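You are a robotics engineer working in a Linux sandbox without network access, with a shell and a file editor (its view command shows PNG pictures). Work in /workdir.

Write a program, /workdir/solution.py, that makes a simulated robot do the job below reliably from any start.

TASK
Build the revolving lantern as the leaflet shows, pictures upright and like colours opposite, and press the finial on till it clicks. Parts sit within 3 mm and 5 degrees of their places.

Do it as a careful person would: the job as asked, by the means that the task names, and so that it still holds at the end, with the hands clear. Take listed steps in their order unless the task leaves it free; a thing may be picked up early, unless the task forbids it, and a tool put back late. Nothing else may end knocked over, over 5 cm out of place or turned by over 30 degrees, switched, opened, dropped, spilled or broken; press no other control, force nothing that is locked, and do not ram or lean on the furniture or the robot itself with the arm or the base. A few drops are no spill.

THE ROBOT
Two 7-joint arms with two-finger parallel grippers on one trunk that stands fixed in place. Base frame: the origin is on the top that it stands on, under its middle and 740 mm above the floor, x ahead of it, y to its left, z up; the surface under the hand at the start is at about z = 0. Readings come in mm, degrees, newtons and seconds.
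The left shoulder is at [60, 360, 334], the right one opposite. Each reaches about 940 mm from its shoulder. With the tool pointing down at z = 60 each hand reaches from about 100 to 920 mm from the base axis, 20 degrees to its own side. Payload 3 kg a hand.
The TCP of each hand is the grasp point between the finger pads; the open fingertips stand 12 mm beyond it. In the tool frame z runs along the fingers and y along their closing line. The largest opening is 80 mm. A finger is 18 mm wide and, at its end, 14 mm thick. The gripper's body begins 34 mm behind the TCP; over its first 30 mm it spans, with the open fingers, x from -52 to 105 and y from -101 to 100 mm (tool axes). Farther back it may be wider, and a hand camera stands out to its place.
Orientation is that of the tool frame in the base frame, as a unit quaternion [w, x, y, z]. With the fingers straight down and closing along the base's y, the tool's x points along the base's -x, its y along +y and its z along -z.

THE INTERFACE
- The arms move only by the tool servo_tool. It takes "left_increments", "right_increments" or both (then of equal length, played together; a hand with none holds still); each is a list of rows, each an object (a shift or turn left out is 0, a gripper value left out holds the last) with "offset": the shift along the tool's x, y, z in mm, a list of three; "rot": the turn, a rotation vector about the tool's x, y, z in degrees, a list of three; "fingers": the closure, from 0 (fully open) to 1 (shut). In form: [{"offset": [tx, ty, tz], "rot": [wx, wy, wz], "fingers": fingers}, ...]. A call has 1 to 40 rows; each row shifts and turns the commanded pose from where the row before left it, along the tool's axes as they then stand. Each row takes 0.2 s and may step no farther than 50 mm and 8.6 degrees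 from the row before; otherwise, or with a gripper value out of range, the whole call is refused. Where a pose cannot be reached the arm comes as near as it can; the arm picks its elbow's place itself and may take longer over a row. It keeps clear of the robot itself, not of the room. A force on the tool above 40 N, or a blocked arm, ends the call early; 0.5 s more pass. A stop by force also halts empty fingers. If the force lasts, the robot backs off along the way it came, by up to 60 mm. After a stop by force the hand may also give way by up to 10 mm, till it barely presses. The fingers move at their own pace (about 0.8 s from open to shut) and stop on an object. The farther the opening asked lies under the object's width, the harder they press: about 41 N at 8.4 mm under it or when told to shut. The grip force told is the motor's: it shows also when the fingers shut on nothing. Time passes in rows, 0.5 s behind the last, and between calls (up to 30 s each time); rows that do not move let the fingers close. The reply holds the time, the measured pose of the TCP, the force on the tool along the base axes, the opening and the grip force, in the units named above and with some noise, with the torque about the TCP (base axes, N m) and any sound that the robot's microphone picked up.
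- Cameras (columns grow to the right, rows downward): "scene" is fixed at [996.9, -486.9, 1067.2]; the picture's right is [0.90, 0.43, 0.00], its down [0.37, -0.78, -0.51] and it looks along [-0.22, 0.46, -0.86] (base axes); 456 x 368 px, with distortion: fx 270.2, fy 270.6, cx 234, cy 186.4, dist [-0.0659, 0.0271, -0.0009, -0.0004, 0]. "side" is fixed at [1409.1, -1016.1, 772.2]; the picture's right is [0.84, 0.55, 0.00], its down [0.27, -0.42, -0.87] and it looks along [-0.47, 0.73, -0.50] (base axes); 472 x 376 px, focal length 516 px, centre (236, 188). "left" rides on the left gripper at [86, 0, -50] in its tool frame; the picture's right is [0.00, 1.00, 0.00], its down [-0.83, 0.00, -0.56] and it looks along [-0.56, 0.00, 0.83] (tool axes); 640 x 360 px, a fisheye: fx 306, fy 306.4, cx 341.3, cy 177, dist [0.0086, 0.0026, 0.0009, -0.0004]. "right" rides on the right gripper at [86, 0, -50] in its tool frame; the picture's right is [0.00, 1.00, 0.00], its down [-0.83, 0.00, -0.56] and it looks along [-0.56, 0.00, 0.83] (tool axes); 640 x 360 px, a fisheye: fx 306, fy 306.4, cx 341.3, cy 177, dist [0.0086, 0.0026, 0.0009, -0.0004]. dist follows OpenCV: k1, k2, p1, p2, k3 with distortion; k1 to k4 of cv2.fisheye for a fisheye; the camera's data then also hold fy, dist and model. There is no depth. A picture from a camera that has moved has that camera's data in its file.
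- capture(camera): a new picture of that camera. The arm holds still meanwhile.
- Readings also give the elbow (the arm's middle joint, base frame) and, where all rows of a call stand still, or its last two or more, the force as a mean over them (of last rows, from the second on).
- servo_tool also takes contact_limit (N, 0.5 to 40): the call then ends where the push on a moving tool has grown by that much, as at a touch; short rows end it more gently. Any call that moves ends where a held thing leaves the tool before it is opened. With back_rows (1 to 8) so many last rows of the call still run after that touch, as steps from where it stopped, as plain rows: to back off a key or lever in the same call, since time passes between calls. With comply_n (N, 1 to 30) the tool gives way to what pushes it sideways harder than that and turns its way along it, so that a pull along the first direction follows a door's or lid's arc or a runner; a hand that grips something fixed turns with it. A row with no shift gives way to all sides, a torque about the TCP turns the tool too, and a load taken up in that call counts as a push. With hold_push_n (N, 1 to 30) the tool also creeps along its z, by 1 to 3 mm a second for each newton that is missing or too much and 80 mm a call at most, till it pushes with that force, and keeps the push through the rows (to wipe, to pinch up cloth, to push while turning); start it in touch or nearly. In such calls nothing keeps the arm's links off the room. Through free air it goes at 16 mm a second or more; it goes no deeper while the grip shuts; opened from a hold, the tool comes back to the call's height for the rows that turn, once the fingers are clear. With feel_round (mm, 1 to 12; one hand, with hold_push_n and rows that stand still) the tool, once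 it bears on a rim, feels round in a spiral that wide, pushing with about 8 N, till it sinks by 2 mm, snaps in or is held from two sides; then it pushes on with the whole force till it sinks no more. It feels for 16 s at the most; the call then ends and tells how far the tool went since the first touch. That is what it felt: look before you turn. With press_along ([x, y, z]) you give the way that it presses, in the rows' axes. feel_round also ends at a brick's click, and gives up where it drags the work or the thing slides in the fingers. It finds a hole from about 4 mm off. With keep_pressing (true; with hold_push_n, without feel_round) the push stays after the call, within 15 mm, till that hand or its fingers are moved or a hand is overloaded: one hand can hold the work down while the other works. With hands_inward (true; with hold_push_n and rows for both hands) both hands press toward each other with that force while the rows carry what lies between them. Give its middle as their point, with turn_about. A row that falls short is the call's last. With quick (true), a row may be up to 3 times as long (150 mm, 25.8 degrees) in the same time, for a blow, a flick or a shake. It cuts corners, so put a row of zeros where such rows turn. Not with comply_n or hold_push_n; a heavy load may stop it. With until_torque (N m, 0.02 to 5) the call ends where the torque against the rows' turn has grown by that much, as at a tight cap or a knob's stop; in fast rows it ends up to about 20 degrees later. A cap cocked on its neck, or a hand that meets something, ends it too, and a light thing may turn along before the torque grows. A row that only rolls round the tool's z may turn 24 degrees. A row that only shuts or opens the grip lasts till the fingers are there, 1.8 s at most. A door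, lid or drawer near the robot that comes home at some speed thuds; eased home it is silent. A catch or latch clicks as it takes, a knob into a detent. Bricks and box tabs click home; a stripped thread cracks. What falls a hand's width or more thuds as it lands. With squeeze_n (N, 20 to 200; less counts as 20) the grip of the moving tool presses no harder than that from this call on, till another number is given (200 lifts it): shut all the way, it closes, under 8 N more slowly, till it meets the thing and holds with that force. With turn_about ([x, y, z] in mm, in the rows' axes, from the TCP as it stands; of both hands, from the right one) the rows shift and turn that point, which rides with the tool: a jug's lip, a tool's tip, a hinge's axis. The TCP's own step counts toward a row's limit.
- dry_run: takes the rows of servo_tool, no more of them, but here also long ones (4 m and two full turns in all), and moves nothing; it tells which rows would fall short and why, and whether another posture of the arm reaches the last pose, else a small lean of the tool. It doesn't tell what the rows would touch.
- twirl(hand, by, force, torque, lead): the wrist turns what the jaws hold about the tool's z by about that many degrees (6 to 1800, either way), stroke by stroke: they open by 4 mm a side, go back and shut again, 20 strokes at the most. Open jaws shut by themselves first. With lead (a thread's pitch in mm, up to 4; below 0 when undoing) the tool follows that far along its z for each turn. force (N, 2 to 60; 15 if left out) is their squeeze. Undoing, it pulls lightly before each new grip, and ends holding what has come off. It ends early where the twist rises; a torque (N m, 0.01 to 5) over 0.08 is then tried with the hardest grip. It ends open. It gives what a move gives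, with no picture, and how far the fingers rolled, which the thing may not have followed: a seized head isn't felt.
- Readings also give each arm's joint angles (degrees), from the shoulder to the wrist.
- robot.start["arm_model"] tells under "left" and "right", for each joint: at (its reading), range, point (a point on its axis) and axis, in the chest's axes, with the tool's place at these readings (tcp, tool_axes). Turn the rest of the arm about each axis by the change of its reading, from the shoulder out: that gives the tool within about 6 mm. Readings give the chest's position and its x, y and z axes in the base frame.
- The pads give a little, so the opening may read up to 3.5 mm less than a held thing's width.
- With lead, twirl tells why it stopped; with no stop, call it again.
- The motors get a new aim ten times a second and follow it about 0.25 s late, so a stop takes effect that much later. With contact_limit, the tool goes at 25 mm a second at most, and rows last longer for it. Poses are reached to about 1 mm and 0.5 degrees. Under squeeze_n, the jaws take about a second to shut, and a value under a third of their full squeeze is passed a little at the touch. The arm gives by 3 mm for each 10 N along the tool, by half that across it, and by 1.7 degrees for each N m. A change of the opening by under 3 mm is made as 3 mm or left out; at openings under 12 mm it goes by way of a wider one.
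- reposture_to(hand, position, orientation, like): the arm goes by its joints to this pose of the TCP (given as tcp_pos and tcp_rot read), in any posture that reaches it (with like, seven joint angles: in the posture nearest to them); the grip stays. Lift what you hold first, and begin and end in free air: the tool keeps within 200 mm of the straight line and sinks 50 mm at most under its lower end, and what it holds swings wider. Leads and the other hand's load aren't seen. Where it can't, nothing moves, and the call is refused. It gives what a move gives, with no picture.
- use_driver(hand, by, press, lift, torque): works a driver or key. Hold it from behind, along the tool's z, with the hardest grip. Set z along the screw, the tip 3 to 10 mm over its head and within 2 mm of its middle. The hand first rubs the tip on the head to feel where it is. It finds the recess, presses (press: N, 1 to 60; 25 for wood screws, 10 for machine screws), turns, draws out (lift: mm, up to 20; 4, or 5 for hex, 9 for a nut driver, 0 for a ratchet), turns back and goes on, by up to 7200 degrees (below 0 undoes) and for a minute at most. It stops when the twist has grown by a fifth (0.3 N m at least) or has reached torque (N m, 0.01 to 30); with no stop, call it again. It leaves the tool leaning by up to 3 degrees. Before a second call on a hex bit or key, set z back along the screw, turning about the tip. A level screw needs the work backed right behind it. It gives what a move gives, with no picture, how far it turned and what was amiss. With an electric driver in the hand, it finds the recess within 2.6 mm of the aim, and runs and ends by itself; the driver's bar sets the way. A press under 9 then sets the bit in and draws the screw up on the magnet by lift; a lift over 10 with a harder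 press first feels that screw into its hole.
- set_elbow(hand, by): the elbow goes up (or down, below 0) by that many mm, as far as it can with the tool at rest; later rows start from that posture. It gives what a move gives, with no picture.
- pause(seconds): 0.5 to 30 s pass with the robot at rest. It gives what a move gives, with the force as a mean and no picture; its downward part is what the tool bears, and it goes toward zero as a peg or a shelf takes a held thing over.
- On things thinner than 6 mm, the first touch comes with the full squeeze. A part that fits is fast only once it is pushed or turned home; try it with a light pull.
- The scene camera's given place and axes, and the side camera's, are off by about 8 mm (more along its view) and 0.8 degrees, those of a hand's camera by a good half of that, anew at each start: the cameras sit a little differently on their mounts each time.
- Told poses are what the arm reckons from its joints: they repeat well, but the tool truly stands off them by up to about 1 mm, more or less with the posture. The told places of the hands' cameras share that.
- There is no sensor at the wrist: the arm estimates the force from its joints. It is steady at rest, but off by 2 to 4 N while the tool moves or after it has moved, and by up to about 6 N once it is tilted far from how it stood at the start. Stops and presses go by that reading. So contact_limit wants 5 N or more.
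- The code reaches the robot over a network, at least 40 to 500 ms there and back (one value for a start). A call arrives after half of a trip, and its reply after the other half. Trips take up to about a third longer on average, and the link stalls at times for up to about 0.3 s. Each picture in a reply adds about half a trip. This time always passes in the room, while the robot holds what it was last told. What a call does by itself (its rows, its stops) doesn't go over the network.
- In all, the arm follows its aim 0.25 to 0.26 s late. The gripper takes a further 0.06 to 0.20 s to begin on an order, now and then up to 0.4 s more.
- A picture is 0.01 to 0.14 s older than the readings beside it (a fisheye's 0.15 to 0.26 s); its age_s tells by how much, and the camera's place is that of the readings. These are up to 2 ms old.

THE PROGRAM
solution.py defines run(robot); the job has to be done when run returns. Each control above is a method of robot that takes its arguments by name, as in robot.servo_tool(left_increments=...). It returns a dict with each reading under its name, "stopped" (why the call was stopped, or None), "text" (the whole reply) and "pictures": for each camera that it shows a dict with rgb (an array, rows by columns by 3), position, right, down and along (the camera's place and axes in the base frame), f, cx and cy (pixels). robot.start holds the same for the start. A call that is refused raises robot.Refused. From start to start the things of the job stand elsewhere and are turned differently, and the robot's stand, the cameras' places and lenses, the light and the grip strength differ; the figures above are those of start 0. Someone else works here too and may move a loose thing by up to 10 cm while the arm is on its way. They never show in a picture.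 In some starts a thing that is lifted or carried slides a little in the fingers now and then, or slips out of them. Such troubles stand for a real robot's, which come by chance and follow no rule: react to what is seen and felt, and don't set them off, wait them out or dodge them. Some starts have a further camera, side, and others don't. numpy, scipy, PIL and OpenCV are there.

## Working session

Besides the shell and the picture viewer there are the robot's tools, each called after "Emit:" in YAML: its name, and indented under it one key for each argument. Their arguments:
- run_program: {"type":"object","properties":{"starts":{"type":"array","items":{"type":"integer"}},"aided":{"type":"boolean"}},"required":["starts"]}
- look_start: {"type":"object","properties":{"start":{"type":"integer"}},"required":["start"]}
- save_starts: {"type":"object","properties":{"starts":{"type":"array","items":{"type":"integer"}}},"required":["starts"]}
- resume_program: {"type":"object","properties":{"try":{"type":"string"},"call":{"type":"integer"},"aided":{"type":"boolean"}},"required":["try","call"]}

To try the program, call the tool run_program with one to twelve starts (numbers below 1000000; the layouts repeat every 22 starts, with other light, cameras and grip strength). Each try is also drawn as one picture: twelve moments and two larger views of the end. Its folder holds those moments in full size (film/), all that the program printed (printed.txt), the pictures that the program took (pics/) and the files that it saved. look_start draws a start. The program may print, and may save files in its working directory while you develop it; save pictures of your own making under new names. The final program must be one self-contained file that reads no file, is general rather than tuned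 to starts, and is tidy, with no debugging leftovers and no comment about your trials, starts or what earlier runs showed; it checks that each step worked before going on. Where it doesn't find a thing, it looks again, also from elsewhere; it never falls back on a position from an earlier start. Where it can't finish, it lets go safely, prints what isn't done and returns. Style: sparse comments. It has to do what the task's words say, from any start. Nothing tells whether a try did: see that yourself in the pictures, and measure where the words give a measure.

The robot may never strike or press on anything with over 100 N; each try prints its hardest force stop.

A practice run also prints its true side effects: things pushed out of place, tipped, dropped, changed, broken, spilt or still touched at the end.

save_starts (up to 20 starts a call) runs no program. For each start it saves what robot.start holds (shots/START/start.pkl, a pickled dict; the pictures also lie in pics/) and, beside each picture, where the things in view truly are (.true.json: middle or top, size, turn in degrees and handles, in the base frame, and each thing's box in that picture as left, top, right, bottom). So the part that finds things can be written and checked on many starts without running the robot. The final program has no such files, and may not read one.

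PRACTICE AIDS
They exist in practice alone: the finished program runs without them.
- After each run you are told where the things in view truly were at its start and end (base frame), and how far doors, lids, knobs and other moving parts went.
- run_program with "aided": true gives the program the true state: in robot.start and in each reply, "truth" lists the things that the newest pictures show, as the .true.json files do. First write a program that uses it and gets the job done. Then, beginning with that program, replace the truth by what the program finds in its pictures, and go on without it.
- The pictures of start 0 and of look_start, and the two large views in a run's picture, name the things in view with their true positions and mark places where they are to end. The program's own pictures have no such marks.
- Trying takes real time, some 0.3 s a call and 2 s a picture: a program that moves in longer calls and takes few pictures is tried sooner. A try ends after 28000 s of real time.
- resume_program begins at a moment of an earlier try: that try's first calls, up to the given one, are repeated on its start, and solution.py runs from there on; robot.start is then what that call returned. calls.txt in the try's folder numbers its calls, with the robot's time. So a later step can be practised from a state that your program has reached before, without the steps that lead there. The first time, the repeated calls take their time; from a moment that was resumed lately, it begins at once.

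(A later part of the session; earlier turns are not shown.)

```bash
cd /workdir; cat src/k_builder.py src/l_run.py
```

```text
# ---------------------------------------------------------------- choosing what to do

Reach = namedtuple('Reach', 'scores grips starts')
Plan = namedtuple('Plan', 'score grasp seat start hope')
GOOD = .1
STAND_PLAY = 41.


def merit(plans):
    return np.prod([plan.score + .01 * plan.hope for plan in plans])


def outlook(kind):
    """Upright grips on the middle are best; a camera that leans over the fingers sees less of what they hold."""
    lean, aside = HANDLING[kind].grips[:, 0, 2:].T
    sight = np.exp(-(lean / np.where(lean > 0, .6, 1.1))**2 - (aside / 50)**2)
    return .3 + .7 * sight / sight.max()


def slides(balls, shift, others, room):
    """Whether balls can be moved by shift while they keep that much room, or as much as they have now."""
    path = balls + np.linspace(0, 1, int(np.linalg.norm(shift) / 8) + 2)[:, None, None] * np.r_[shift, 0]
    gaps = clearances(others, path, 20).min(1)
    return gaps.min() > min(room, gaps[0] - .5)


class Planner(Hands):
    def __init__(self, robot):
        super().__init__(robot)
        self.homes, self.yellow = {}, set()
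        self.unlucky = []

    def parts(self, kind):
        return sorted(name for name in self.scene.poses if kind_of(name) == kind)

    def waiting(self, kind):
        return [name for name in self.parts(kind) if self.scene.carriers.get(name) != 'base']

    def finished(self, shift=0.):
        """The scene as it will be when only the finial is left, with the base shifted by so much."""
        scene = self.scene.copy()
        scene.move('base', moved(scene.poses['base'], shift))
        for kind, h in list(HANDLING.items())[:-1]:
            scene.poses.update(zip(self.parts(kind), level(scene.poses[h.support]) @ np.array(h.seats)))
        return scene

    def reach(self, hand, kind, poses, ways, solids, grips=None):
        """For a part at each pose and each grip: the score, the grip turned as is best, and the joints to start in."""
        h = HANDLING[kind]
        turned = turns(h.turns) @ h.grips[:, None] if grips is None else grips.reshape(len(grips), -1, 4, 4)
        tools = np.asarray(poses)[:, None, None] @ turned
        shape = tools.shape[:3]
        ways = [np.broadcast_to(np.reshape(way, (-1, 1, 1, 3)), shape + (3,)).reshape(-1, 3) for way in ways]
        scores, starts = rate(self.arms[hand], tools.reshape(-1, 4, 4), ways, h.opening, solids, self.joints(hand))
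        for side, q in self.unlucky:
            scores *= 1 - .7 * (side == hand) * np.exp(-dot(starts - q, starts - q) / .3)
        at = (*np.indices(shape[:2]), scores.reshape(shape).argmax(2))
        return Reach(scores.reshape(shape)[at], turned[at[1:]], starts.reshape(shape + (7,))[at])

    def seatings(self, kind, scene):
        h = HANDLING[kind]
        seats = level(scene.poses[h.support]) @ np.array(h.seats)
        return [self.reach(hand, kind, seats, [(h.entry + 30) * UP], self.obstacles(scene=scene)) for hand in HANDS]

    def plans(self, name, poses, scene, seatings, but=()):
        """The best plan for a part from each of the poses to each of its seats."""
        kind = kind_of(name)
        picks = [self.reach(hand, kind, poses, [HOVER * UP], self.obstacles([name, *but], scene)) for hand in HANDS]
        scores = np.stack([pick.scores[:, None] * place.scores for pick, place in zip(picks, seatings)], 2)
        scores *= outlook(kind)

        def best(i, seat):
            a, k = np.unravel_index(scores[i, seat].argmax(), scores.shape[2:])
            grasp = Grasp(HANDS[a], name, picks[a].grips[i, k], picks[a].starts[i, k])
            # It counts for a little if one end at least is within reach of a hand.
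            hope = (max(r.scores[i].max() for r in picks) + .1) * (max(r.scores[seat].max() for r in seatings) + .1)
            return Plan(scores[i, seat, a, k], grasp, seat, seatings[a].starts[seat, k], hope)

        return [[best(i, seat) for seat in range(scores.shape[1])] for i in range(len(poses))]

    def prospects(self, name, poses, scene):
        plans = self.plans(name, poses, scene, self.seatings(kind_of(name), scene))
        return np.array([row[0].score for row in plans])

    def assign(self, kind, scene, seatings, but=()):
        """Shares the free seats out among the waiting parts of a kind, with like colours opposite."""
        h, names = HANDLING[kind], self.waiting(kind)
        seats = (scene.poses[h.support] @ np.array(h.seats))[:, :3, 3]
        taken = {name: np.linalg.norm(seats - scene.poses[name][:3, 3], axis=1).argmin()
                 for name in self.parts(kind) if name not in names}
        table = [self.plans(name, [scene.poses[name]], scene, seatings, but)[0] for name in names]
        orders = itertools.permutations(set(range(len(seats))) - set(taken.values()))
        if kind == 'panel':
            orders = [order for order in orders if len({(seat + (name in self.yellow)) % 2 for name, seat in
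                                                        [*taken.items(), *zip(names, order)]}) == 1]
        return max(([row[seat] for row, seat in zip(table, order)] for order in orders), key=merit)

    def most_urgent(self, kind, plans):
        """The hardest of the good plans goes first, unless it gets easier once other parts are out of its way."""
        if max(plan.score for plan in plans) < GOOD:
            return max(plans, key=lambda plan: plan.score)
        alone = self.assign(kind, self.scene, self.seatings(kind, self.scene), self.waiting(kind))
        return min([(a.score**3 / plan.score**2, plan) for a, plan in zip(alone, plans) if plan.score >= GOOD],
                   key=lambda option: option[0])[1]

    def shifts(self, whole, kind):
        """What it would do for the parts of a kind to slide a stand or the base this way or that."""
        scene, movers = self.scene, [whole] + self.scene.riders(whole)
        T, seatings = scene.poses[whole], self.seatings(kind, scene)
        empty = [stand for stand in SEATS if not scene.riders(stand)]
        balls = cover([s for name in movers for s in solids_of(name, scene.poses[name])])
        # A panel would slide along its slot.
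        steps = grid([0], range(-80, 81, 8), [0]) if whole == 'panel stand' else grid(*[range(-72, 73, 18)] * 2, [0])
        for shift in steps @ T[:3, :3].T:
            if (np.linalg.norm((T - self.homes[whole])[:2, 3] + shift[:2]) < STAND_PLAY
                    and slides(balls, shift, scene.solids(movers + empty) + self.clutter, 4)):
                trial = scene.copy()
                trial.move(whole, moved(T, shift))
                plans = self.assign(kind, trial, self.seatings(kind, trial) if whole == 'base' else seatings)
                bump = 1 if slides(balls, shift, scene.solids(movers), 4) else .2
                yield merit(plans) * bump * np.exp(-np.linalg.norm(shift) / 100), whole, shift

    def handle(self, names, shift):
        """The best grasp on one of the parts by which to drag what they stand in, with its score."""
        scene, kind, best = self.scene, kind_of(names[0]), (0, None)
        h, whole = HANDLING[kind], scene.carriers[names[0]]
        movers = [whole] + scene.riders(whole)
        middle = np.mean([scene.poses[name][:3, 3] for name in movers], 0)
        for hand, name, counter in itertools.product(HANDS, names, (1, 0) if kind == 'post' else (0,)):
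            at, ways = [scene.poses[name]], [HOVER * UP, shift, shift + HOVER * UP]
            # A post is best turned as far as its hole allows, against the way that the whole would swing.
            swing = np.clip(np.cross(at[0][:3, 3] - middle, unit(shift))[2], -12, 12) * (kind == 'post')
            every = (pose(yaw=-swing * counter) @ turns(h.turns)[:, None] @ h.grips).reshape(-1, 4, 4)
            free = self.reach(hand, kind, at, ways[:1], self.obstacles([name]), every)
            pull = self.reach(hand, kind, at, ways, self.obstacles(movers), every)
            scores = np.minimum(free.scores, pull.scores)[0] * np.tile(outlook(kind), h.turns)
            scores /= 1 + (swing * (1 - counter) / 8)**2
            k = scores.argmax()
            if scores[k] > best[0]:
                best = scores[k], Grasp(hand, name, every[k], pull.starts[0, k])
        return best

    def holds_on_finial(self, poses, scene):
        """For each hand, the ways to take the lying finial from any side; held by its ends it may squirt out."""
        across = .15 + .85 * np.cos(np.radians(LYING_SIDES[:, 0]))**2
        found = [self.reach(hand, 'finial', poses, [HOVER * UP], self.obstacles(['finial'], scene), LYING_GRIPS)
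                 for hand in HANDS]
        return [(reach, reach.scores * across) for reach in found]

    def finial_in_reach(self, poses, scene):
        return np.max([scores.max(1) for _, scores in self.holds_on_finial(poses, scene)], 0)

    def strokes(self, name, worth):
        """Pushes that take a part to a better place: what each is worth, where the post starts, and its way."""
        T, others, found = self.scene.poses[name], self.scene.solids([name]) + self.clutter, []
        balls = cover(solids_of(name, T))
        middle = apply(T, middle_of(kind_of(name)))
        for heading in range(0, 360, 15):
            along = pose(yaw=heading)[:3, 0]
            back = ((middle - balls[:, :3]) @ along + balls[:, 3]).max() + 13
            start = pose(*(middle - back * along)[:2], 2.5, heading)
            post = cover(solids_of('post', start))
            for length in (20, 35, 55, 80, 110):
                shift, way = length * along, (length + 5) * along
                if not (middle[0] + shift[0] < max(middle[0], 880) and clearances(others, post).min() > 4
                        and slides(balls, shift, others, 8) and slides(post, way, others, 4)):
                    break
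                found.append((moved(T, shift), np.exp(-length / 100), start, way))
        if not found:
            raise Failed(f'the {name} is hemmed in')
        ends, shortness, starts, ways = (np.array(x) for x in zip(*found))
        values = worth(ends)
        return values * (values > GOOD) * shortness, starts, ways

    def sweeps(self, hand, strokes):
        values, starts, ways = strokes
        reach = self.reach(hand, 'post', starts, [HOVER * UP, ways, ways + HOVER * UP], self.obstacles())
        return reach._replace(scores=reach.scores * values[:, None])


# ---------------------------------------------------------------- building

class Builder(Planner):
    def pull(self, grasp, shift):
        hand, whole = grasp.hand, self.scene.carriers[grasp.name]
        self.grasp(grasp)
        before = self.tool(hand)
        self.nudge(hand, shift, 20, contact_limit=10)
        self.scene.move(whole, moved(self.scene.poses[whole], (self.tool(hand) - before)[:3, 3] * [1, 1, 0]))
        self.fingers(hand, HANDLING[kind_of(grasp.name)].opening)
        self.nudge(hand, HOVER * UP, 60)
        self.locate(hand, grasp.name)

    def drag(self, kind, plans):
        """Slides a stand or the base a little, by a part in it, so that more parts of the kind can be built in."""
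        options = [option for whole in (kind + ' stand', 'base') for option in self.shifts(whole, kind)]
        for value, whole, shift in sorted(options, key=lambda option: -option[0]):
            if value < 2 * merit(plans):
                break
            names = [name for name in self.scene.riders(whole) if kind_of(name) == ('post' if whole == 'base' else kind)]
            score, grasp = self.handle(names, shift) if names else (0, None)
            if score > GOOD:
                log('DRAG', whole, grasp.name, grasp.hand, shift.round(), round(value, 3), round(merit(plans), 3), round(score, 2))  #DEV
                if whole == 'base' and self.bring_out_finial(shift):
                    return True
                self.pull(grasp, shift)
                if whole == 'base':
                    # A second grip sets the post square again.
                    self.pull(self.handle([grasp.name], 0 * UP)[1] or grasp, 0 * UP)
                return True
        return False

    def rake(self, name, worth):
        """Pushes a low part that the hands cannot get at, with a post, to a place of more worth."""
        posts = [post for post in self.parts('post') if len(self.waiting('panel')) == 4]
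        strokes, options = self.strokes(name, worth), [(0, None, None)]
        for hand in HANDS:
            sweeps = self.sweeps(hand, strokes).scores.max(0)
            for post in posts:
                pick = self.reach(hand, 'post', [self.scene.poses[post]], [HOVER * UP], self.obstacles([post]))
                scores = sweeps * pick.scores[0] * outlook('post')
                k = scores.argmax()
                options.append((scores[k], k, Grasp(hand, post, pick.grips[0, k], pick.starts[0, k])))
        score, k, grasp = max(options, key=lambda option: option[0])
        log('RAKE', name, score, grasp and grasp[:2], k)  #DEV
        if score < .01:
            return False
        hand = grasp.hand
        self.pick(grasp)
        for _ in range(4):
            sweeps = self.sweeps(hand, strokes)
            i = sweeps.scores[:, k].argmax()
            if not sweeps.scores[i, k]:
                break
            start = strokes[1][i] @ sweeps.grips[i, k]
            log('STROKE', strokes[0][i], sweeps.scores[i, k], strokes[1][i][:3, 3], strokes[2][i])  #DEV
            self.approach(hand, sweeps.starts[i, k])
            self.glide(hand, start, 25, contact_limit=6)
            self.nudge(hand, strokes[2][i], 15, contact_limit=8)
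            self.nudge(hand, -3 * unit(strokes[2][i]), 15)
            self.nudge(hand, HOVER * UP, 60)
            self.scene.move(name, moved(self.scene.poses[name], strokes[2][i] - 5 * unit(strokes[2][i])))
            self.seek(name, hand)
            if worth([self.scene.poses[name]])[0] > GOOD:
                break
            strokes = self.strokes(name, worth)
        self.put_back(hand)
        return True

    def regrip(self, hand):
        """Takes the spindle deeper, down to the palm, while the other hand holds it by its collar."""
        other, load, arm = OTHER[hand], self.loads[hand], self.arms[hand]
        tilt = np.degrees(np.arcsin(load.in_hand[0, 2]))
        self.fingers(other, 36)
        self.travel(hand, self.posture(hand, MEETING, -90, tilt, 0))
        self.travel(other, self.posture(other, MEETING - 140 * UP, 90, 95, 180))
        self.measure_load(hand, [self.look(hand, past_load=False)])
        T = self.held(hand) @ pose(yaw=-yaw_of(self.held(hand)) - 90 * arm.side)
        self.glide(other, T @ tool_pose((0, 0, 17), 0, 95, 180), 25, contact_limit=8)
        self.fingers(other, 0)
        log('NOTE helper', self.gap(other), self.force(other), self.force(hand))  #DEV
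        if 11 < self.gap(other) < 17:
            self.fingers(hand, 20)
            self.glide(hand, T @ tool_pose((0, 0, 56), 0), 25, contact_limit=8)
            self.nudge(hand, -18 * T[:3, 2], 5, contact_limit=5)
            self.fingers(hand, 0)
            log('NOTE deep', (inv(T) @ self.tool(hand))[:3, 3], self.force(other), self.force(hand))  #DEV
            self.loads[hand] = load._replace(in_hand=inv(self.tool(hand)) @ T)
        self.fingers(other, 36)
        self.nudge(other, -80 * UP, 60)
        self.park(other)
        seat, grip = level(self.scene.poses['light']) @ HANDLING['spindle'].seats[0], inv(self.loads[hand].in_hand)
        reach = self.reach(hand, 'spindle', [seat], [42 * UP], self.obstacles(), turns(ROUND) @ grip)
        log('NOTE onward', reach.scores.max().round(2))  #DEV
        if not reach.scores.any():
            raise Failed('the light is out of reach')
        return reach.starts[0, reach.scores.argmax()]

    def carry_finial(self, finished):
        """Lays the finial down where and how it can be taken for the last step."""
        T = self.scene.poses['finial']
        taken = self.scene.solids(['finial']) + self.clutter + solids_of('frame', self.homes['frame'])
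        spots = grid(range(550, 851, 30), range(-450, 451, 30), [10], [0])
        spots = spots[clearances(taken, spots) > 48]
        poses = np.array([pose(x, y) @ turn @ FINIAL_REST for x, y, _, _ in spots for turn in turns(ROUND)])
        values = self.prospects('finial', poses, finished).reshape(len(spots), ROUND)
        values = np.prod([np.roll(values, k, 1) for k in (-1, 0, 1)], 0).ravel()**(1 / 3)
        # Failing that, it goes where the other hand can take it over.
        shared = [self.reach(hand, 'finial', poses, [HOVER * UP], self.obstacles(['finial'], finished),
                             np.array([lying_grip(0, 0), lying_grip(180, 0)])).scores.max(1) for hand in HANDS]
        values = np.maximum(values, .3 * np.min(shared, 0) + .002)
        options = [(0, None, None, None)]
        for hand, (pick, scores) in zip(HANDS, self.holds_on_finial([T], self.scene)):
            ks = np.argsort(-scores[0])[:min(16, (scores > 0).sum())]
            if len(ks):
                put = self.reach(hand, 'finial', poses, [HOVER * UP], self.obstacles(['finial']), LYING_GRIPS[ks])
                total = values[:, None] * put.scores * scores[0, ks]**2
                i, j = np.unravel_index(total.argmax(), total.shape)
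                grasp = Grasp(hand, 'finial', LYING_GRIPS[ks[j]], pick.starts[0, ks[j]])
                options.append((total[i, j], grasp, poses[i], put.starts[i, j]))
                log('   carry option', hand, LYING_SIDES[ks[j]], scores[0, ks[j]], put.scores[i, j], values[i], poses[i][:2, 3], yaw_of(poses[i] @ inv(FINIAL_REST)))  #DEV
        score, grasp, spot, start = max(options, key=lambda option: option[0])
        if not score:
            return False
        self.pick(grasp)
        self.travel(grasp.hand, start)
        self.set_down(grasp.hand, spot)
        self.locate(grasp.hand, 'finial')
        return True

    def bring_out_finial(self, shift=0.):
        """Fetches the finial early if it would be hard to get at once the lantern stands."""
        def now_and_later():
            return [self.finial_in_reach([self.scene.poses['finial']], scene)[0]
                    for scene in (self.scene, self.finished(shift))]

        if max(now_and_later()) < 2.5 * GOOD:
            self.rake('finial', lambda poses: self.finial_in_reach(poses, self.scene) / 2.5)
        now, later = now_and_later()
        log('FINIAL', round(now, 2), round(later, 2))  #DEV
        return later < min(.6, .75 * now) and self.carry_finial(self.finished(shift))

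    def salvage(self, name):
        """Puts a part that has toppled back into its stand, or else into the lantern; tells whether it did."""
        kind, T, solids, options = kind_of(name), self.scene.poses[name], self.obstacles([name]), [(0,) * 6]
        if kind not in RESCUE or abs(lean_of(T) - 100 * (kind == 'finial')) < 40:
            return False
        h, poses = HANDLING[kind], [T, upended(kind, T)] if kind == 'post' else [T]
        holds = turns(h.turns) @ RESCUE[kind][:, None]
        for hand, (support, seat) in itertools.product(HANDS, self.vacancies(name)):
            pick = self.reach(hand, kind, poses, [HOVER * UP], solids, holds)
            put = self.reach(hand, kind, [level(self.scene.poses[support]) @ seat], [(h.entry + 30) * UP], solids, holds)
            scores = pick.scores * put.scores * {'light': 0, 'base': .5}.get(support, 1)
            i, k = np.unravel_index(scores.argmax(), scores.shape)
            grasp = Grasp(hand, name, pick.grips[i, k], pick.starts[i, k])
            options.append((scores[i, k], poses[i], grasp, put.starts[0, k], support, seat))
        score, T, grasp, start, support, seat = max(options, key=lambda option: option[0])
        log('SALVAGE', name, round(score, 2), grasp and grasp.hand, support, grasp and round(lean_of(grasp.grip)))  #DEV
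        if score:
            self.scene.poses[name] = T
            self.pick(grasp)
            self.travel(grasp.hand, start)
            self.insert(grasp.hand, support, seat)
        return score > 0

    def make_room(self, kind, plans):
        if kind in ('post', 'panel'):
            return self.drag(kind, plans)
        if kind == 'finial':
            return self.carry_finial(self.scene)
        return kind in LOOSE and self.rake(kind, lambda poses: self.prospects(kind, poses, self.scene))

    def add(self, kind):
        """Builds in one part of that kind, after making room if need be."""
        for tries_left in (4, 3, 2, 1, 0):
            self.scene.straighten()
            if any(map(self.salvage, self.waiting(kind))):
                return
            plans = self.assign(kind, self.scene, self.seatings(kind, self.scene))
            log('PLANS', [(p.grasp.name, p.grasp.hand[0], p.seat, round(float(p.score), 2)) for p in plans])  #DEV
            if min(p.score for p in plans) > (GOOD if kind == 'light' else 2.5 * GOOD) or not tries_left or not self.make_room(kind, plans):
                break
        plan = self.most_urgent(kind, plans)
        hand, h = plan.grasp.hand, HANDLING[kind]
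        if not plan.score:
            raise Failed(f'the {kind} is out of reach')
        log('JOB', plan.grasp.name, hand, plan.seat, round(plan.score, 2), 'tilt', round(np.degrees(np.arcsin(-inv(plan.grasp.grip)[0, 2]))))  #DEV
        self.pick(plan.grasp)
        self.travel(hand, self.regrip(hand) if kind == 'spindle' else plan.start)
        self.insert(hand, h.support, h.seats[plan.seat])

    def recover(self, trouble):
        """Frees the hands, and looks for what went missing."""
        low = min(HANDS, key=lambda hand: self.tool(hand)[2, 3])
        if not self.loads[low]:
            self.fingers(low, min(self.gap(low) + 12, 80))
        self.nudge(low, np.clip(260 - self.tool(low)[2, 3], 0, 50) * UP, 40)
        if isinstance(trouble, Missing):
            self.seek(trouble.name, low)
            self.homes[trouble.name] = self.scene.poses[trouble.name]
        for hand in HANDS:
            if self.loads[hand]:
                self.put_back(hand)

    def persist(self, action, *arguments):
        trouble, self.unlucky = None, []
        for _ in range(6):
            try:
                if trouble:
                    self.recover(trouble)
                if action == self.add and not self.waiting(*arguments):
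                    return
                return action(*arguments)
            except Lost:
                raise
            except Failed as failure:
                log('TROUBLE', failure)  #DEV
                trouble = failure
                self.unlucky += self.aims.items()
        raise trouble

    def begin(self):
        views = self.get_bearings()
        self.homes = dict(self.scene.poses)
        self.yellow = set(sorted(self.parts('panel'), key=lambda panel: self.scene.yellowness(panel, views))[2:])

    def build(self):
        for kind in HANDLING:
            if kind != 'finial' and self.waiting(kind):
                self.persist(self.bring_out_finial)
            while self.waiting(kind):
                self.persist(self.add, kind)
                checkpoint(self, f'{kind}{len(self.waiting(kind))}')  #DEV

    def withdraw(self):
        """Sets down what the hands still hold, and takes them out of the way."""
        for hand in HANDS:
            for action in (self.put_back, self.lower, self.park):
                try:
                    if self.loads[hand] or action == self.park:
                        action(hand)
                except Failed as failure:
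                    print(failure)

    def lower(self, hand):
        self.nudge(hand, -self.tool(hand)[2, 3] * UP, 25, contact_limit=6)
        self.release(hand, self.held(hand))


def run(robot):
    builder = Builder(robot)
    try:
        builder.begin()
        builder.build()
        print('The lantern is built.')
    except Failed as failure:
        left = [kind for kind in HANDLING if builder.waiting(kind) or not builder.parts(kind)]
        print(f'Not finished, since {failure}. Not built in: {", ".join(left)}.')
    finally:
        builder.withdraw()
```

```bash
cd /workdir; ls runs/063 runs/063/* | head -60; cat dev/ev2.sh dev/lg.sh dev/ev.sh; cat dev/hooks.py dev/x3.py
```

```text
#!/bin/bash
# only the unusual events
for r in "$@"; do echo "#### $r $(grep -c "'heard': 'snap'" /workdir/runs/$r/log.txt) snap $(grep RSS /workdir/runs/$r/log.txt)"; /workdir/dev/ev.sh $r | sed -E 's/<[0-9]+:NOTE (posture|helper|deep|onward|press)[^>]*> ?//g; s/\[m[0-9]+\/[0-9]+\] ?//g' | python -c "
import sys,re
for l in list(sys.stdin)[1:]:
    m=re.search(r'C([0-9.]+)\[(.*?)\]',l)
    odd=not m or float(m[1])<.55 or max(abs(float(x)) for x in m[2].split())>1.5 or len(re.findall(r' [SP]-?[0-9]',l))>1 or re.search('TROUBLE|slid|SALV|RAKE|DRAG|carry|heard.: .[^s]| r[0-9] ',l[12:].replace(' r0 s',' ').replace(' r1 s',' ').replace(' r2 s',' ').replace(' r3 s',' ')) or ' w' not in l
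    if odd and l.strip(): print(re.sub(r'(<\d+:(?:DRAG|RAKE|STROKE) [^>]{0,34})[^>]*>',r'\1>',l.rstrip()))
"; done
#!/bin/bash
# short log: no pauses/repos/plain servos
sed -n "${2:-1,\$}p" /workdir/runs/$1/log.txt | grep -v -E "\] (pause|repos)|^  view|servo .  p" | sed -e 's/the force on the tool changed.*//' -e "s/'contact_limit'/cl/" | cut -c1-190
#!/bin/bash
# events of runs, compact
for r in "$@"; do echo "#### $r"; python - "$r" <<'PY'
import sys,re
out=[]
for i,l in enumerate(open(f'/workdir/runs/{sys.argv[1]}/log.txt'),1):
    w=l.split()
    if not w: continue
    if w[0]=='JOB': out.append(f'\n{i}:{w[1]} {w[2][0]}{w[3]} s{w[4]} t{w[6]}')
    elif w[0]=='SHORT': out.append(f'S{float(w[2]):.1f}')
    elif w[0]=='CHECK': out.append('C'+w[1]+re.sub(r'\s+',' ',l[l.index('['):l.index(']')+1]))
    elif w[0]=='NOTE' and w[1] in('witness','refused'): out.append(w[1][0]+w[2])
    elif w[0]=='PUSHED': out.append(f'P{float(w[2]):.1f}')
    elif w[0] in('SALVAGE','TROUBLE','DRAG','RAKE','STROKE','Traceback','NOTE'): out.append(f'<{i}:'+' '.join(w)[:75]+'>')
    elif w[0]=='ROUTE' and w[2]!='25': out.append(f'[m{w[2]}/{w[3]}]')
    elif w[0]=='carry': out.append(f'<{i}:carry>')
    elif 'EXTRA' in l and 'stopped in' not in l: out.append(f'<{i}:'+l.split('EXTRA')[1].strip()[:60]+'>')
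print(' '.join(out))
PY
done


import pickle, time, traceback, base64, zlib
np.set_printoptions(precision=2, suppress=True, linewidth=200)
VIEWS, FITS, NCALL, LAST = [], [], [0], [0]
def log(*a): print(*a, file=open('log.txt', 'a'))
def v6(T): return np.r_[T[:3, 3], rotvec(T[:3, :3])]
_call = Body.call
KNOWN = set()
def call(self, control, **kw):
    r = _call(self, control, **kw); NCALL[0] += 1; LAST[0] = NCALL[0]
    h = kw.get('hand') or ('left' if 'left_increments' in kw else 'right' if 'right_increments' in kw else getattr(self, 'lasthand', 'right'))
    self.lasthand = h
    o = {k: v for k, v in kw.items() if k not in ('hand', 'position', 'orientation', 'like', 'left_increments', 'right_increments', 'seconds')}
    extra = {k: v for k, v in self.state.items() if not k.startswith(('left_', 'right_', 'chest')) and 'joints allow' not in k and not k.startswith('stopped') and k not in ('time_s', 'text', 'stopped', 'pictures', 'truth', 'stops so far')}
    log(f"  [{NCALL[0]} {self.state['time_s']}] {control[:5]} {h[0]} {o or ''} p{self.tool(h)[:3,3]} F{self.force(h)} M{np.array(self.state[h+'_moment'])} g{self.gap(h)} {(r or '')[:75]} {('EXTRA ' + str(extra)) if extra else ''}")
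    if 'like' in kw and np.abs(np.array(kw['like']) - self.state[h + '_joint angles']).max() > 6: log('NOTE posture', (np.array(kw['like']) - self.state[h + '_joint angles']).round())
    print(NCALL[0], self.state['text'], file=open('text.txt', 'a'))
    return r
Body.call = call
_look = Body.look
def look(self, hand, *a, **k):
    v = _look(self, hand, *a, **k); NCALL[0] += 1; v.index = len(VIEWS); VIEWS.append(v)
    for i in range(12, len(VIEWS) - 8):
        if not isinstance(VIEWS[i], dict): VIEWS[i] = slim(VIEWS[i])
    log(f'  view {v.index} {hand}'); return v
Body.look = look
_fit = fit
def fit(views, shape, T, spread, others, pivot=None, *a, **k):
    kind = ([n for n, s in [*SHAPES.items(), *LOOKS.items()] if s is shape] + ['lantern'])[0]
    X, share = _fit(views, shape, T, spread, others, pivot, *a, **k)
    if len(views) < 10 and all(hasattr(v, 'index') for v in views) and (kind != 'leaflet'):
        P = T if pivot is None else pivot
        FITS.append(zlib.compress(pickle.dumps(([v.index for v in views], kind, T, X, share, [tuple(s) for s in others], spread, pivot, [tuple(s) for s in shape])), 1))
        log(f'  fit {len(FITS)-1} {kind} v{[v.index for v in views]} share {share:.2f} d{v6(inv(P) @ X @ inv(T) @ P)} at {X[:3,3]} yaw {yaw_of(X):.1f} lean {lean_of(X):.1f}')
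    return X, share
def checkpoint(self, tag):
    d = {k: v for k, v in self.__dict__.items() if k not in ('robot', 'state', 'arms', 'scene')}
    d['loads'] = {h: l and tuple(l) for h, l in self.loads.items()}; d['clutter'] = [tuple(c) for c in self.clutter]
    pickle.dump((d, self.scene.__dict__, LAST[0]), open(f'cp_{tag}.pkl', 'wb')); log(f'== {tag} call {LAST[0]} t {self.state["time_s"]}')
def restore(self, blob):
    d, sc, NCALL[0] = pickle.loads(zlib.decompress(base64.b64decode(blob)))
    self.__dict__.update(d); self.scene.__dict__.update(sc); self.loads = {h: l and Load(*l) for h, l in d['loads'].items()}
    self.clutter = [Solid(*c) for c in self.clutter]
def slim(v):
    d = dict({k: x for k, x in v.__dict__.items() if k not in ('maps', 'image', 'fingers')}, fingers=[tuple(s) for s in v.fingers], grey=np.median((v.rgb / (v.image + 1e-6)).reshape(-1, 3)[::7], 0))
    d['rgb'] = cv2.imencode('.png', d['rgb'])[1].tobytes(); return d
def dump():
    vs = [v if isinstance(v, dict) else slim(v) for v in VIEWS]
    import resource; log('RSS', resource.getrusage(0).ru_maxrss // 1000, 'cpu', round(time.process_time()))
    fs = FITS
    pickle.dump((vs, fs), open('fits.pkl', 'wb'))
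_begin, _run = Builder.begin, run
def begin(self):
    if 'BLOB' in globals(): restore(self, BLOB)
    else:
        _begin(self); checkpoint(self, 'survey')
        log('SCENE', {n: (T[:3, 3].round(1).tolist(), round(yaw_of(T), 1)) for n, T in self.scene.poses.items()}, self.yellow)
Builder.begin = begin
def run(robot):
    try: _run(robot)
    except Exception:
        log(traceback.format_exc()); print('EXC', traceback.format_exc()[-300:])
    dump()ls: cannot access 'runs/063': No such file or directory
ls: cannot access 'runs/063/*': No such file or directory
```

```bash
cd /workdir; ls runs | tail -30; for r in 131 134 136; do bash dev/ev2.sh 063_start$r 2>&1 | head -3; done
```

```text
060_start103
060_start114
060_start115
060_start116
060_start117
060_start118
060_start119
060_start121
061_start13
061_start18
061_start2
061_start3
061_start7
061_start9
062_start120
062_start122
062_start123
062_start124
062_start126
062_start127
062_start128
062_start129
063_start130
063_start131
063_start132
063_start133
063_start134
063_start135
063_start136
063_start137
#### 063_start131 0 snap RSS 291 cpu 252
<74:RAKE finial 0 None None>
77:light l0 s0.41 t-30 w0.3 S0.5 C0.84[-0.12 -0.71 0.01] <166:RAKE finial 0.05268406512838586 ('right> <187:STROKE 0.0954040982984672 0.0740803781022> <222:STROKE 0.12363388123519362 0.070020699430> w0.41 S0.1 C0.73[0.12 0.06 0.02] <336:carry>
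#### 063_start134 0 snap RSS 301 cpu 251
<77:carry>
517:drum l0 s0.53 t30 <527:TROUBLE the drum is not where it was>
#### 063_start136 0 snap RSS 288 cpu 195
721:post#3 l3 s0.91 t-5 w0.58 S0.1 C0.89[ 0.36 -0.24 0.29] <824:DRAG panel stand panel#1 left [32. 4. ->
997:panel#3 l2 s0.46 t5 <1034:TROUBLE the panel slipped out of the fingers>
```

```bash
cd /workdir; bash dev/ev2.sh 063_start13{0,1,2,3,4,5,6,7}; echo; bash dev/lg.sh 063_start131 1390,1470
```

```text
#### 063_start130 1 snap RSS 424 cpu 271
<77:RAKE finial 0.00014537305062831636 ('le> <80:RAKE light 0.09218874571145155 ('right'> <101:STROKE 0.21678187738871052 0.167034406259> w0.44 S-0.2 C0.79[-0.04 -0.33 0.23]
202:light r0 s0.36 t-30 w0.42 S0.2 C0.73[-0.24 0.53 0.01] <299:RAKE finial 0.00013997112119835267 ('le>
302:spindle r0 s0.81 t25 w0.42 S0.7 C0.79[0.16 0.54 0.26] <438:RAKE finial 0.00019747047667825843 ('le>
441:drum l0 s0.62 t30 <453:TROUBLE the drum is not where it was>
472:drum l0 s0.7 t40 w0.91 S0.9 C0.66[ 0.13 -0.23 1.02] <567:RAKE finial 0.03688104077886564 ('left'> <594:STROKE 0.05690178630225682 0.045782004671> <628:STROKE 0.16660277341758029 0.120906276780> w0.27 S-0.1 C0.75[ 0.19 -0.06 -0.22]
1046:post#3 l2 s0.96 t0 w0.6 S0.4 C0.93[ 0.42 -0.4 0.05] <1146:DRAG panel stand panel#1 left [31. 6. ->
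1763:roof r0 s0.95 t10 w0.38 S1.4 C0.58[-0.03 -0.18 0.5 ] <1863:carry> <2065:carry> <2066:carry>
2268:finial r0 s0.8 t65 w0.38 S1.3 <2432:{'heard': 'snap'}> C0.51[-0.33 -0.03 -0.1 ]
#### 063_start131 0 snap RSS 291 cpu 252
<74:RAKE finial 0 None None>
77:light l0 s0.41 t-30 w0.3 S0.5 C0.84[-0.12 -0.71 0.01] <166:RAKE finial 0.05268406512838586 ('right> <187:STROKE 0.0954040982984672 0.0740803781022> <222:STROKE 0.12363388123519362 0.070020699430> w0.41 S0.1 C0.73[0.12 0.06 0.02] <336:carry>
534:spindle l0 s0.81 t-15 w0.43 S0.6 C0.63[-0.56 -0.21 0.26] <670:RAKE drum 0.28425697113661963 ('left', > <690:STROKE 0.5014623904921347 0.3926077570445> w0.43 S0.2 C0.54[ 0.11 -0.16 -0.01]
794:drum l0 s0.62 t20 w0.97 S1.0 C0.65[0.61 0.07 0.91] <892:DRAG post stand post#0 left [18. -2. 0.>
1236:post#0 l2 s0.95 t-5 w0.59 S0.1 C0.92[-0.51 -0.25 -0.01] <1336:DRAG panel stand panel#1 left [24. -2. >
1395:panel#3 l3 s0.66 t25 <1432:{'heard': 'thud'}> <1433:TROUBLE the panel slipped out of the fingers>
#### 063_start132 1 snap RSS 454 cpu 248
<75:RAKE finial 0.05129790263842745 ('right> <96:STROKE 0.21612571740452702 0.143938606356> w0.41 <193:NOTE slid [ -0.9 -4.1 -24.4]> S-24.2 C0.78[-0.15 0.18 0.53]
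211:light l0 s0.55 t30 w0.36 <260:NOTE slid [-0.8 -0.3 -3.6]> <279:NOTE slid [-0.9 -0.2 3.9]> S0.7 C0.81[-0.45 0.07 0.05]
867:post#0 l0 s0.86 t0 w0.27 S0.4 C0.91[-0.04 0.21 0.03] <970:DRAG panel stand panel#1 left [39. 7. ->
1030:panel#2 l1 s0.34 t-25 <1059:TROUBLE the panel could not be reached>
1719:roof r0 s0.96 t0 w0.28 S0.8 C0.68[ 0.54 -0.21 0.48] <1815:carry>
#### 063_start133 1 snap RSS 383 cpu 229
310:drum l0 s0.89 t10 <320:TROUBLE the drum is not where it was>
340:drum l0 s0.79 t-10 w0.79 S0.6 C0.76[-0.43 -0.06 0.49] <433:DRAG post stand post#0 left [18. -0. 0.>
768:post#1 l1 s0.93 t5 w0.64 S0.1 C0.89[-0.1 -0.32 0.09] <868:DRAG base post#1 left [-33. 22. 0.] 0.2> <870:carry> <871:carry> <1070:DRAG base post#1 right [-33. 22. 0.] 0.>
#### 063_start134 0 snap RSS 301 cpu 251
<77:carry>
517:drum l0 s0.53 t30 <527:TROUBLE the drum is not where it was>
547:drum r0 s0.83 t20 w0.8 S1.1 C0.58[ 0.1 -0.61 0.92] <641:DRAG post stand post#0 right [ 38. -13.>
1086:panel#0 l3 s0.81 t20 w0.43 S-0.0 C0.52[-0.04 0.22 -0.11]
1317:panel#2 l1 s0.86 t0 <1358:TROUBLE the panel slipped out of the fingers> <1359:{'heard': 'thud'}>
1644:panel#3 l0 s0.74 t0 w0.28 S0.1 C0.57[ 0.24 -0.37 0.01] <1759:TROUBLE the panel is out of reach> <1763:TROUBLE the panel is out of reach> <1767:TROUBLE the panel is out of reach> <1771:TROUBLE the panel is out of reach> <1775:TROUBLE the panel is out of reach> <1779:TROUBLE the panel is out of reach>
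#### 063_start135 1 snap RSS 366 cpu 267
315:drum l0 s0.57 t-10 w0.92 S1.4 C0.71[0.14 0.3 0.86] <413:DRAG post stand post#0 left [36. 2. 0.]>
640:post#1 l1 s0.96 t0 <659:TROUBLE the post slipped out of the fingers>
778:post#0 l3 s0.96 t0 w0.54 S0.6 C0.92[0.34 0.16 0.05] <875:carry> <1074:DRAG panel stand panel#2 left [-32. 0. >
1685:roof r0 s0.85 t-10 w0.38 S0.7 C0.71[-0.08 -0.16 0.31] <1779:carry> <1780:carry>
1980:finial r0 s0.7 t65 <2077:TROUBLE the finial slipped out of the fingers> <2191:carry>
#### 063_start136 0 snap RSS 288 cpu 195
721:post#3 l3 s0.91 t-5 w0.58 S0.1 C0.89[ 0.36 -0.24 0.29] <824:DRAG panel stand panel#1 left [32. 4. ->
997:panel#3 l2 s0.46 t5 <1034:TROUBLE the panel slipped out of the fingers>
#### 063_start137 1 snap RSS 436 cpu 232
<77:RAKE finial 0.10164640114279594 ('right> <98:STROKE 0.15872355766917853 0.135704288486> w0.4 <198:NOTE slid [-0.7 -4.7 -0.1]> S0.4 C0.8[-0.04 -0.14 -0.01] <215:carry> <216:carry>
960:post#1 l2 s0.88 t-5 <982:TROUBLE the post slipped out of the fingers>
1777:roof r0 s0.96 t0 w0.26 S1.2 C0.65[0.77 0.28 0.12] <1880:carry>
2078:finial r0 s0.85 t65 w0.27 S1.7 <2248:{'heard': 'snap'}> C0.52[0.1 0.01 0.29]

  fit 751 panel v[108] share 0.00 d[ 0.  0. -0. -0. -0. -0.] at [813.66 392.4    8.  ] yaw 85.3 lean 2.5
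  fit 752 panel v[108] share 0.65 d[-0.07 -0.47 -0.    1.82 -0.    0.17] at [814.13 392.3    7.98] yaw 85.5 lean 4.3
  fit 753 panel v[108] share 0.02 d[-0.    0.13  0.   -1.57  0.   -0.05] at [813.53 392.41   7.99] yaw 85.2 lean 6.6
  fit 754 panel v[108] share 0.65 d[ 0.01 -0.12 -0.   -0.49 -0.    0.13] at [813.79 392.4    7.99] yaw 85.4 lean 4.5
PLANS [('panel#0', 'l', 2, 0.72), ('panel#1', 'l', 1, 0.91), ('panel#2', 'l', 0, 0.95), ('panel#3', 'l', 3, 0.66)]
JOB panel#3 left 3 0.66 tilt 25
ROUTE left 25 1
  fit 755 panel stand v[109] share 0.77 d[ 0.44  0.51 -0.    0.    0.   -0.13] at [798.74 394.07  -0.  ] yaw 85.2 lean 0.0
  fit 756 panel stand v[109] share 0.77 d[ 0.3   0.54 -0.    0.   -0.    5.81] at [798.73 393.98  -0.  ] yaw 85.1 lean 0.0
  fit 757 panel stand v[109] share 0.78 d[ 0.69  0.45 -0.    0.    0.   -6.01] at [798.74 394.27  -0.  ] yaw 85.3 lean 0.0
  fit 758 panel stand v[109] share 0.77 d[ 0.43  4.49 -0.   -0.    0.   -0.14] at [798.76 394.06  -0.  ] yaw 85.2 lean 0.0
  fit 759 panel stand v[109] share 0.77 d[ 0.45 -3.47 -0.    0.    0.   -0.1 ] at [798.73 394.09  -0.  ] yaw 85.2 lean 0.0
  fit 760 panel v[109] share 0.04 d[-0.01 -0.02  0.    0.28  0.   -0.01] at [743.45 398.82   8.  ] yaw 85.3 lean 0.3
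  fit 761 panel v[109] share 0.03 d[ 0.02 -0.12  0.    1.11  0.   -0.09] at [743.56 398.85   8.01] yaw 85.2 lean 1.4
  fit 762 panel v[109] share 0.78 d[-1.95  0.68  0.    1.75 -0.   -0.01] at [742.6  396.94   8.03] yaw 85.3 lean 4.2
  fit 763 panel v[109] share 0.01 d[ 0.01  0.05 -0.   -0.59  0.   -0.03] at [743.38 398.85   8.  ] yaw 85.2 lean 5.6
  fit 764 panel v[109] share 0.81 d[-1.89  0.85  0.   -0.67 -0.   -0.01] at [742.43 397.02   8.07] yaw 85.3 lean 4.3
  fit 765 panel v[109] share 0.64 d[-1.   -0.07  0.    1.73 -0.    0.04] at [747.4 397.5   8. ] yaw 85.3 lean 1.7
  fit 766 panel v[109] share 0.05 d[-0.04 -0.13  0.    1.57 -0.   -0.06] at [747.55 398.46   8.01] yaw 85.2 lean 0.9
  fit 767 panel v[109] share 0.64 d[-1.02  0.15  0.   -0.66 -0.    0.03] at [747.19 397.5    8.01] yaw 85.3 lean 1.8
  fit 768 panel v[109] share 0.07 d[-0.01 -0.09  0.    1.11 -0.   -0.05] at [747.51 398.49   8.01] yaw 85.2 lean 3.9
  fit 769 panel v[109] share 0.07 d[-0.01 -0.11  0.    0.95  0.    0.21] at [747.53 398.49   7.99] yaw 85.5 lean 6.0
  fit 770 panel v[109] share 0.04 d[ 0.08 -0.17  0.    1.56  0.   -0.1 ] at [739.62 399.23   8.  ] yaw 85.2 lean 1.6
  fit 771 panel v[109] share 0.01 d[-0.    0.08  0.   -0.93  0.   -0.05] at [739.37 399.17   8.  ] yaw 85.2 lean 3.4
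  fit 772 panel v[109] share 0.06 d[-0.07  0.01  0.    0.06 -0.    0.07] at [739.43 399.1    8.  ] yaw 85.3 lean 2.6
  fit 773 panel v[109] share 0.01 d[ 0.03  0.04  0.   -0.43  0.    0.02] at [739.41 399.19   8.  ] yaw 85.3 lean 5.4
  fit 774 panel v[109] share 0.92 d[-0.99 -0.57  0.    0.77 -0.    0.06] at [739.93 398.13   7.95] yaw 85.3 lean 5.8
  [500 829.5] servo l {cl: 8} p[750.5 397.4 109.7] F[0.  2.2 1.1] M[-0.03  0.01  0.21] g15.0  
ROUTE left 25 3
TROUBLE the panel slipped out of the fingers
ROUTE left 25 2
ROUTE left 25 1
  fit 775 panel v[111, 112] share 0.01 d[ 0.01 -0.   -0.    0.01  0.    0.  ] at [743.44 398.84   8.  ] yaw 85.3 lean 0.0
  fit 776 panel v[111, 112] share 0.00 d[ 0. -0.  0.  0.  0.  0.] at [743.43 398.84   8.  ] yaw 85.3 lean 2.5
  fit 777 panel v[111, 112] share 0.01 d[ 0.03 -0.02 -0.    0.05  0.    0.01] at [743.45 398.87   8.  ] yaw 85.3 lean 2.6
  fit 778 panel v[111, 112] share 0.00 d[ 0. -0.  0.  0.  0.  0.] at [743.43 398.84   8.  ] yaw 85.3 lean 5.0
  fit 779 panel v[111, 112] share 0.02 d[ 0.05 -0.03 -0.    0.1   0.    0.02] at [743.47 398.88   8.  ] yaw 85.3 lean 5.1
  fit 780 panel v[111, 112] share 0.01 d[-0.03  0.01 -0.   -0.04 -0.   -0.01] at [747.4  398.48   8.  ] yaw 85.3 lean 0.0
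  fit 781 panel v[111, 112] share 0.01 d[ 0.07 -0.03  0.    0.09  0.    0.02] at [747.45 398.57   8.  ] yaw 85.3 lean 2.4
  fit 782 panel v[111, 112] share 0.01 d[-0.03  0.02  0.   -0.08 -0.   -0.01] at [747.4  398.47   8.  ] yaw 85.3 lean 2.4
  fit 783 panel v[111, 112] share 0.01 d[-0.03  0.01 -0.   -0.02 -0.   -0.01] at [747.41 398.48   8.  ] yaw 85.3 lean 5.0
  fit 784 panel v[111, 112] share 0.01 d[-0.01  0.01  0.   -0.04 -0.   -0.01] at [747.41 398.49   8.  ] yaw 85.3 lean 5.0
  fit 785 panel v[111, 112] share 0.00 d[0. 0. 0. 0. 0. 0.] at [739.45 399.16   8.  ] yaw 85.3 lean 0.0
  fit 786 panel v[111, 112] share 0.00 d[0. 0. 0. 0. 0. 0.] at [739.45 399.16   8.  ] yaw 85.3 lean 2.5
  fit 787 panel v[111, 112] share 0.00 d[ 0. -0.  0.  0.  0.  0.] at [739.45 399.16   8.  ] yaw 85.3 lean 2.5
  fit 788 panel v[111, 112] share 0.00 d[ 0. -0.  0. -0. -0. -0.] at [739.45 399.16   8.  ] yaw 85.3 lean 5.0
  fit 789 panel v[111, 112] share 0.00 d[ 0. -0.  0.  0.  0.  0.] at [739.45 399.16   8.  ] yaw 85.3 lean 5.0
  fit 790 panel v[110, 111, 112] share 0.14 d[-1.22  0.28 -0.   -2.7  -0.   -0.12] at [723.69  54.71  17.71] yaw 6.3 lean 2.7
  fit 791 panel v[110, 111, 112] share 0.17 d[-1.13  0.13 -0.   -1.08 -0.    0.02] at [723.8   54.57  17.7 ] yaw 6.4 lean 3.6
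  fit 792 panel v[110, 111, 112] share 0.15 d[-1.91 -0.01 -0.    0.86 -0.   -0.06] at [723.04  54.34  17.71] yaw 6.4 lean 3.4
  fit 793 panel v[110, 111, 112] share 0.16 d[-1.11 -0.07  0.    1.15 -0.   -0.  ] at [723.83  54.38  17.72] yaw 6.4 lean 3.8
  fit 794 panel v[110, 111, 112] share 0.17 d[-1.63  0.01 -0.    0.2  -0.   -0.07] at [723.31  54.39  17.71] yaw 6.4 lean 5.2
  fit 795 panel v[110, 111, 112] share 0.14 d[-1.53  0.15 -0.   -1.51 -0.    0.  ] at [723.84  50.57  17.71] yaw 6.4 lean 1.5
  fit 796 panel v[110, 111, 112] share 0.20 d[-1.25  0.27 -0.   -2.6  -0.   -0.04] at [724.11  50.72  17.7 ] yaw 6.4 lean 5.1
  fit 797 panel v[110, 111, 112] share 0.15 d[-1.57  0.02 -0.    0.27 -0.   -0.06] at [723.81  50.44  17.71] yaw 6.4 lean 2.8
```

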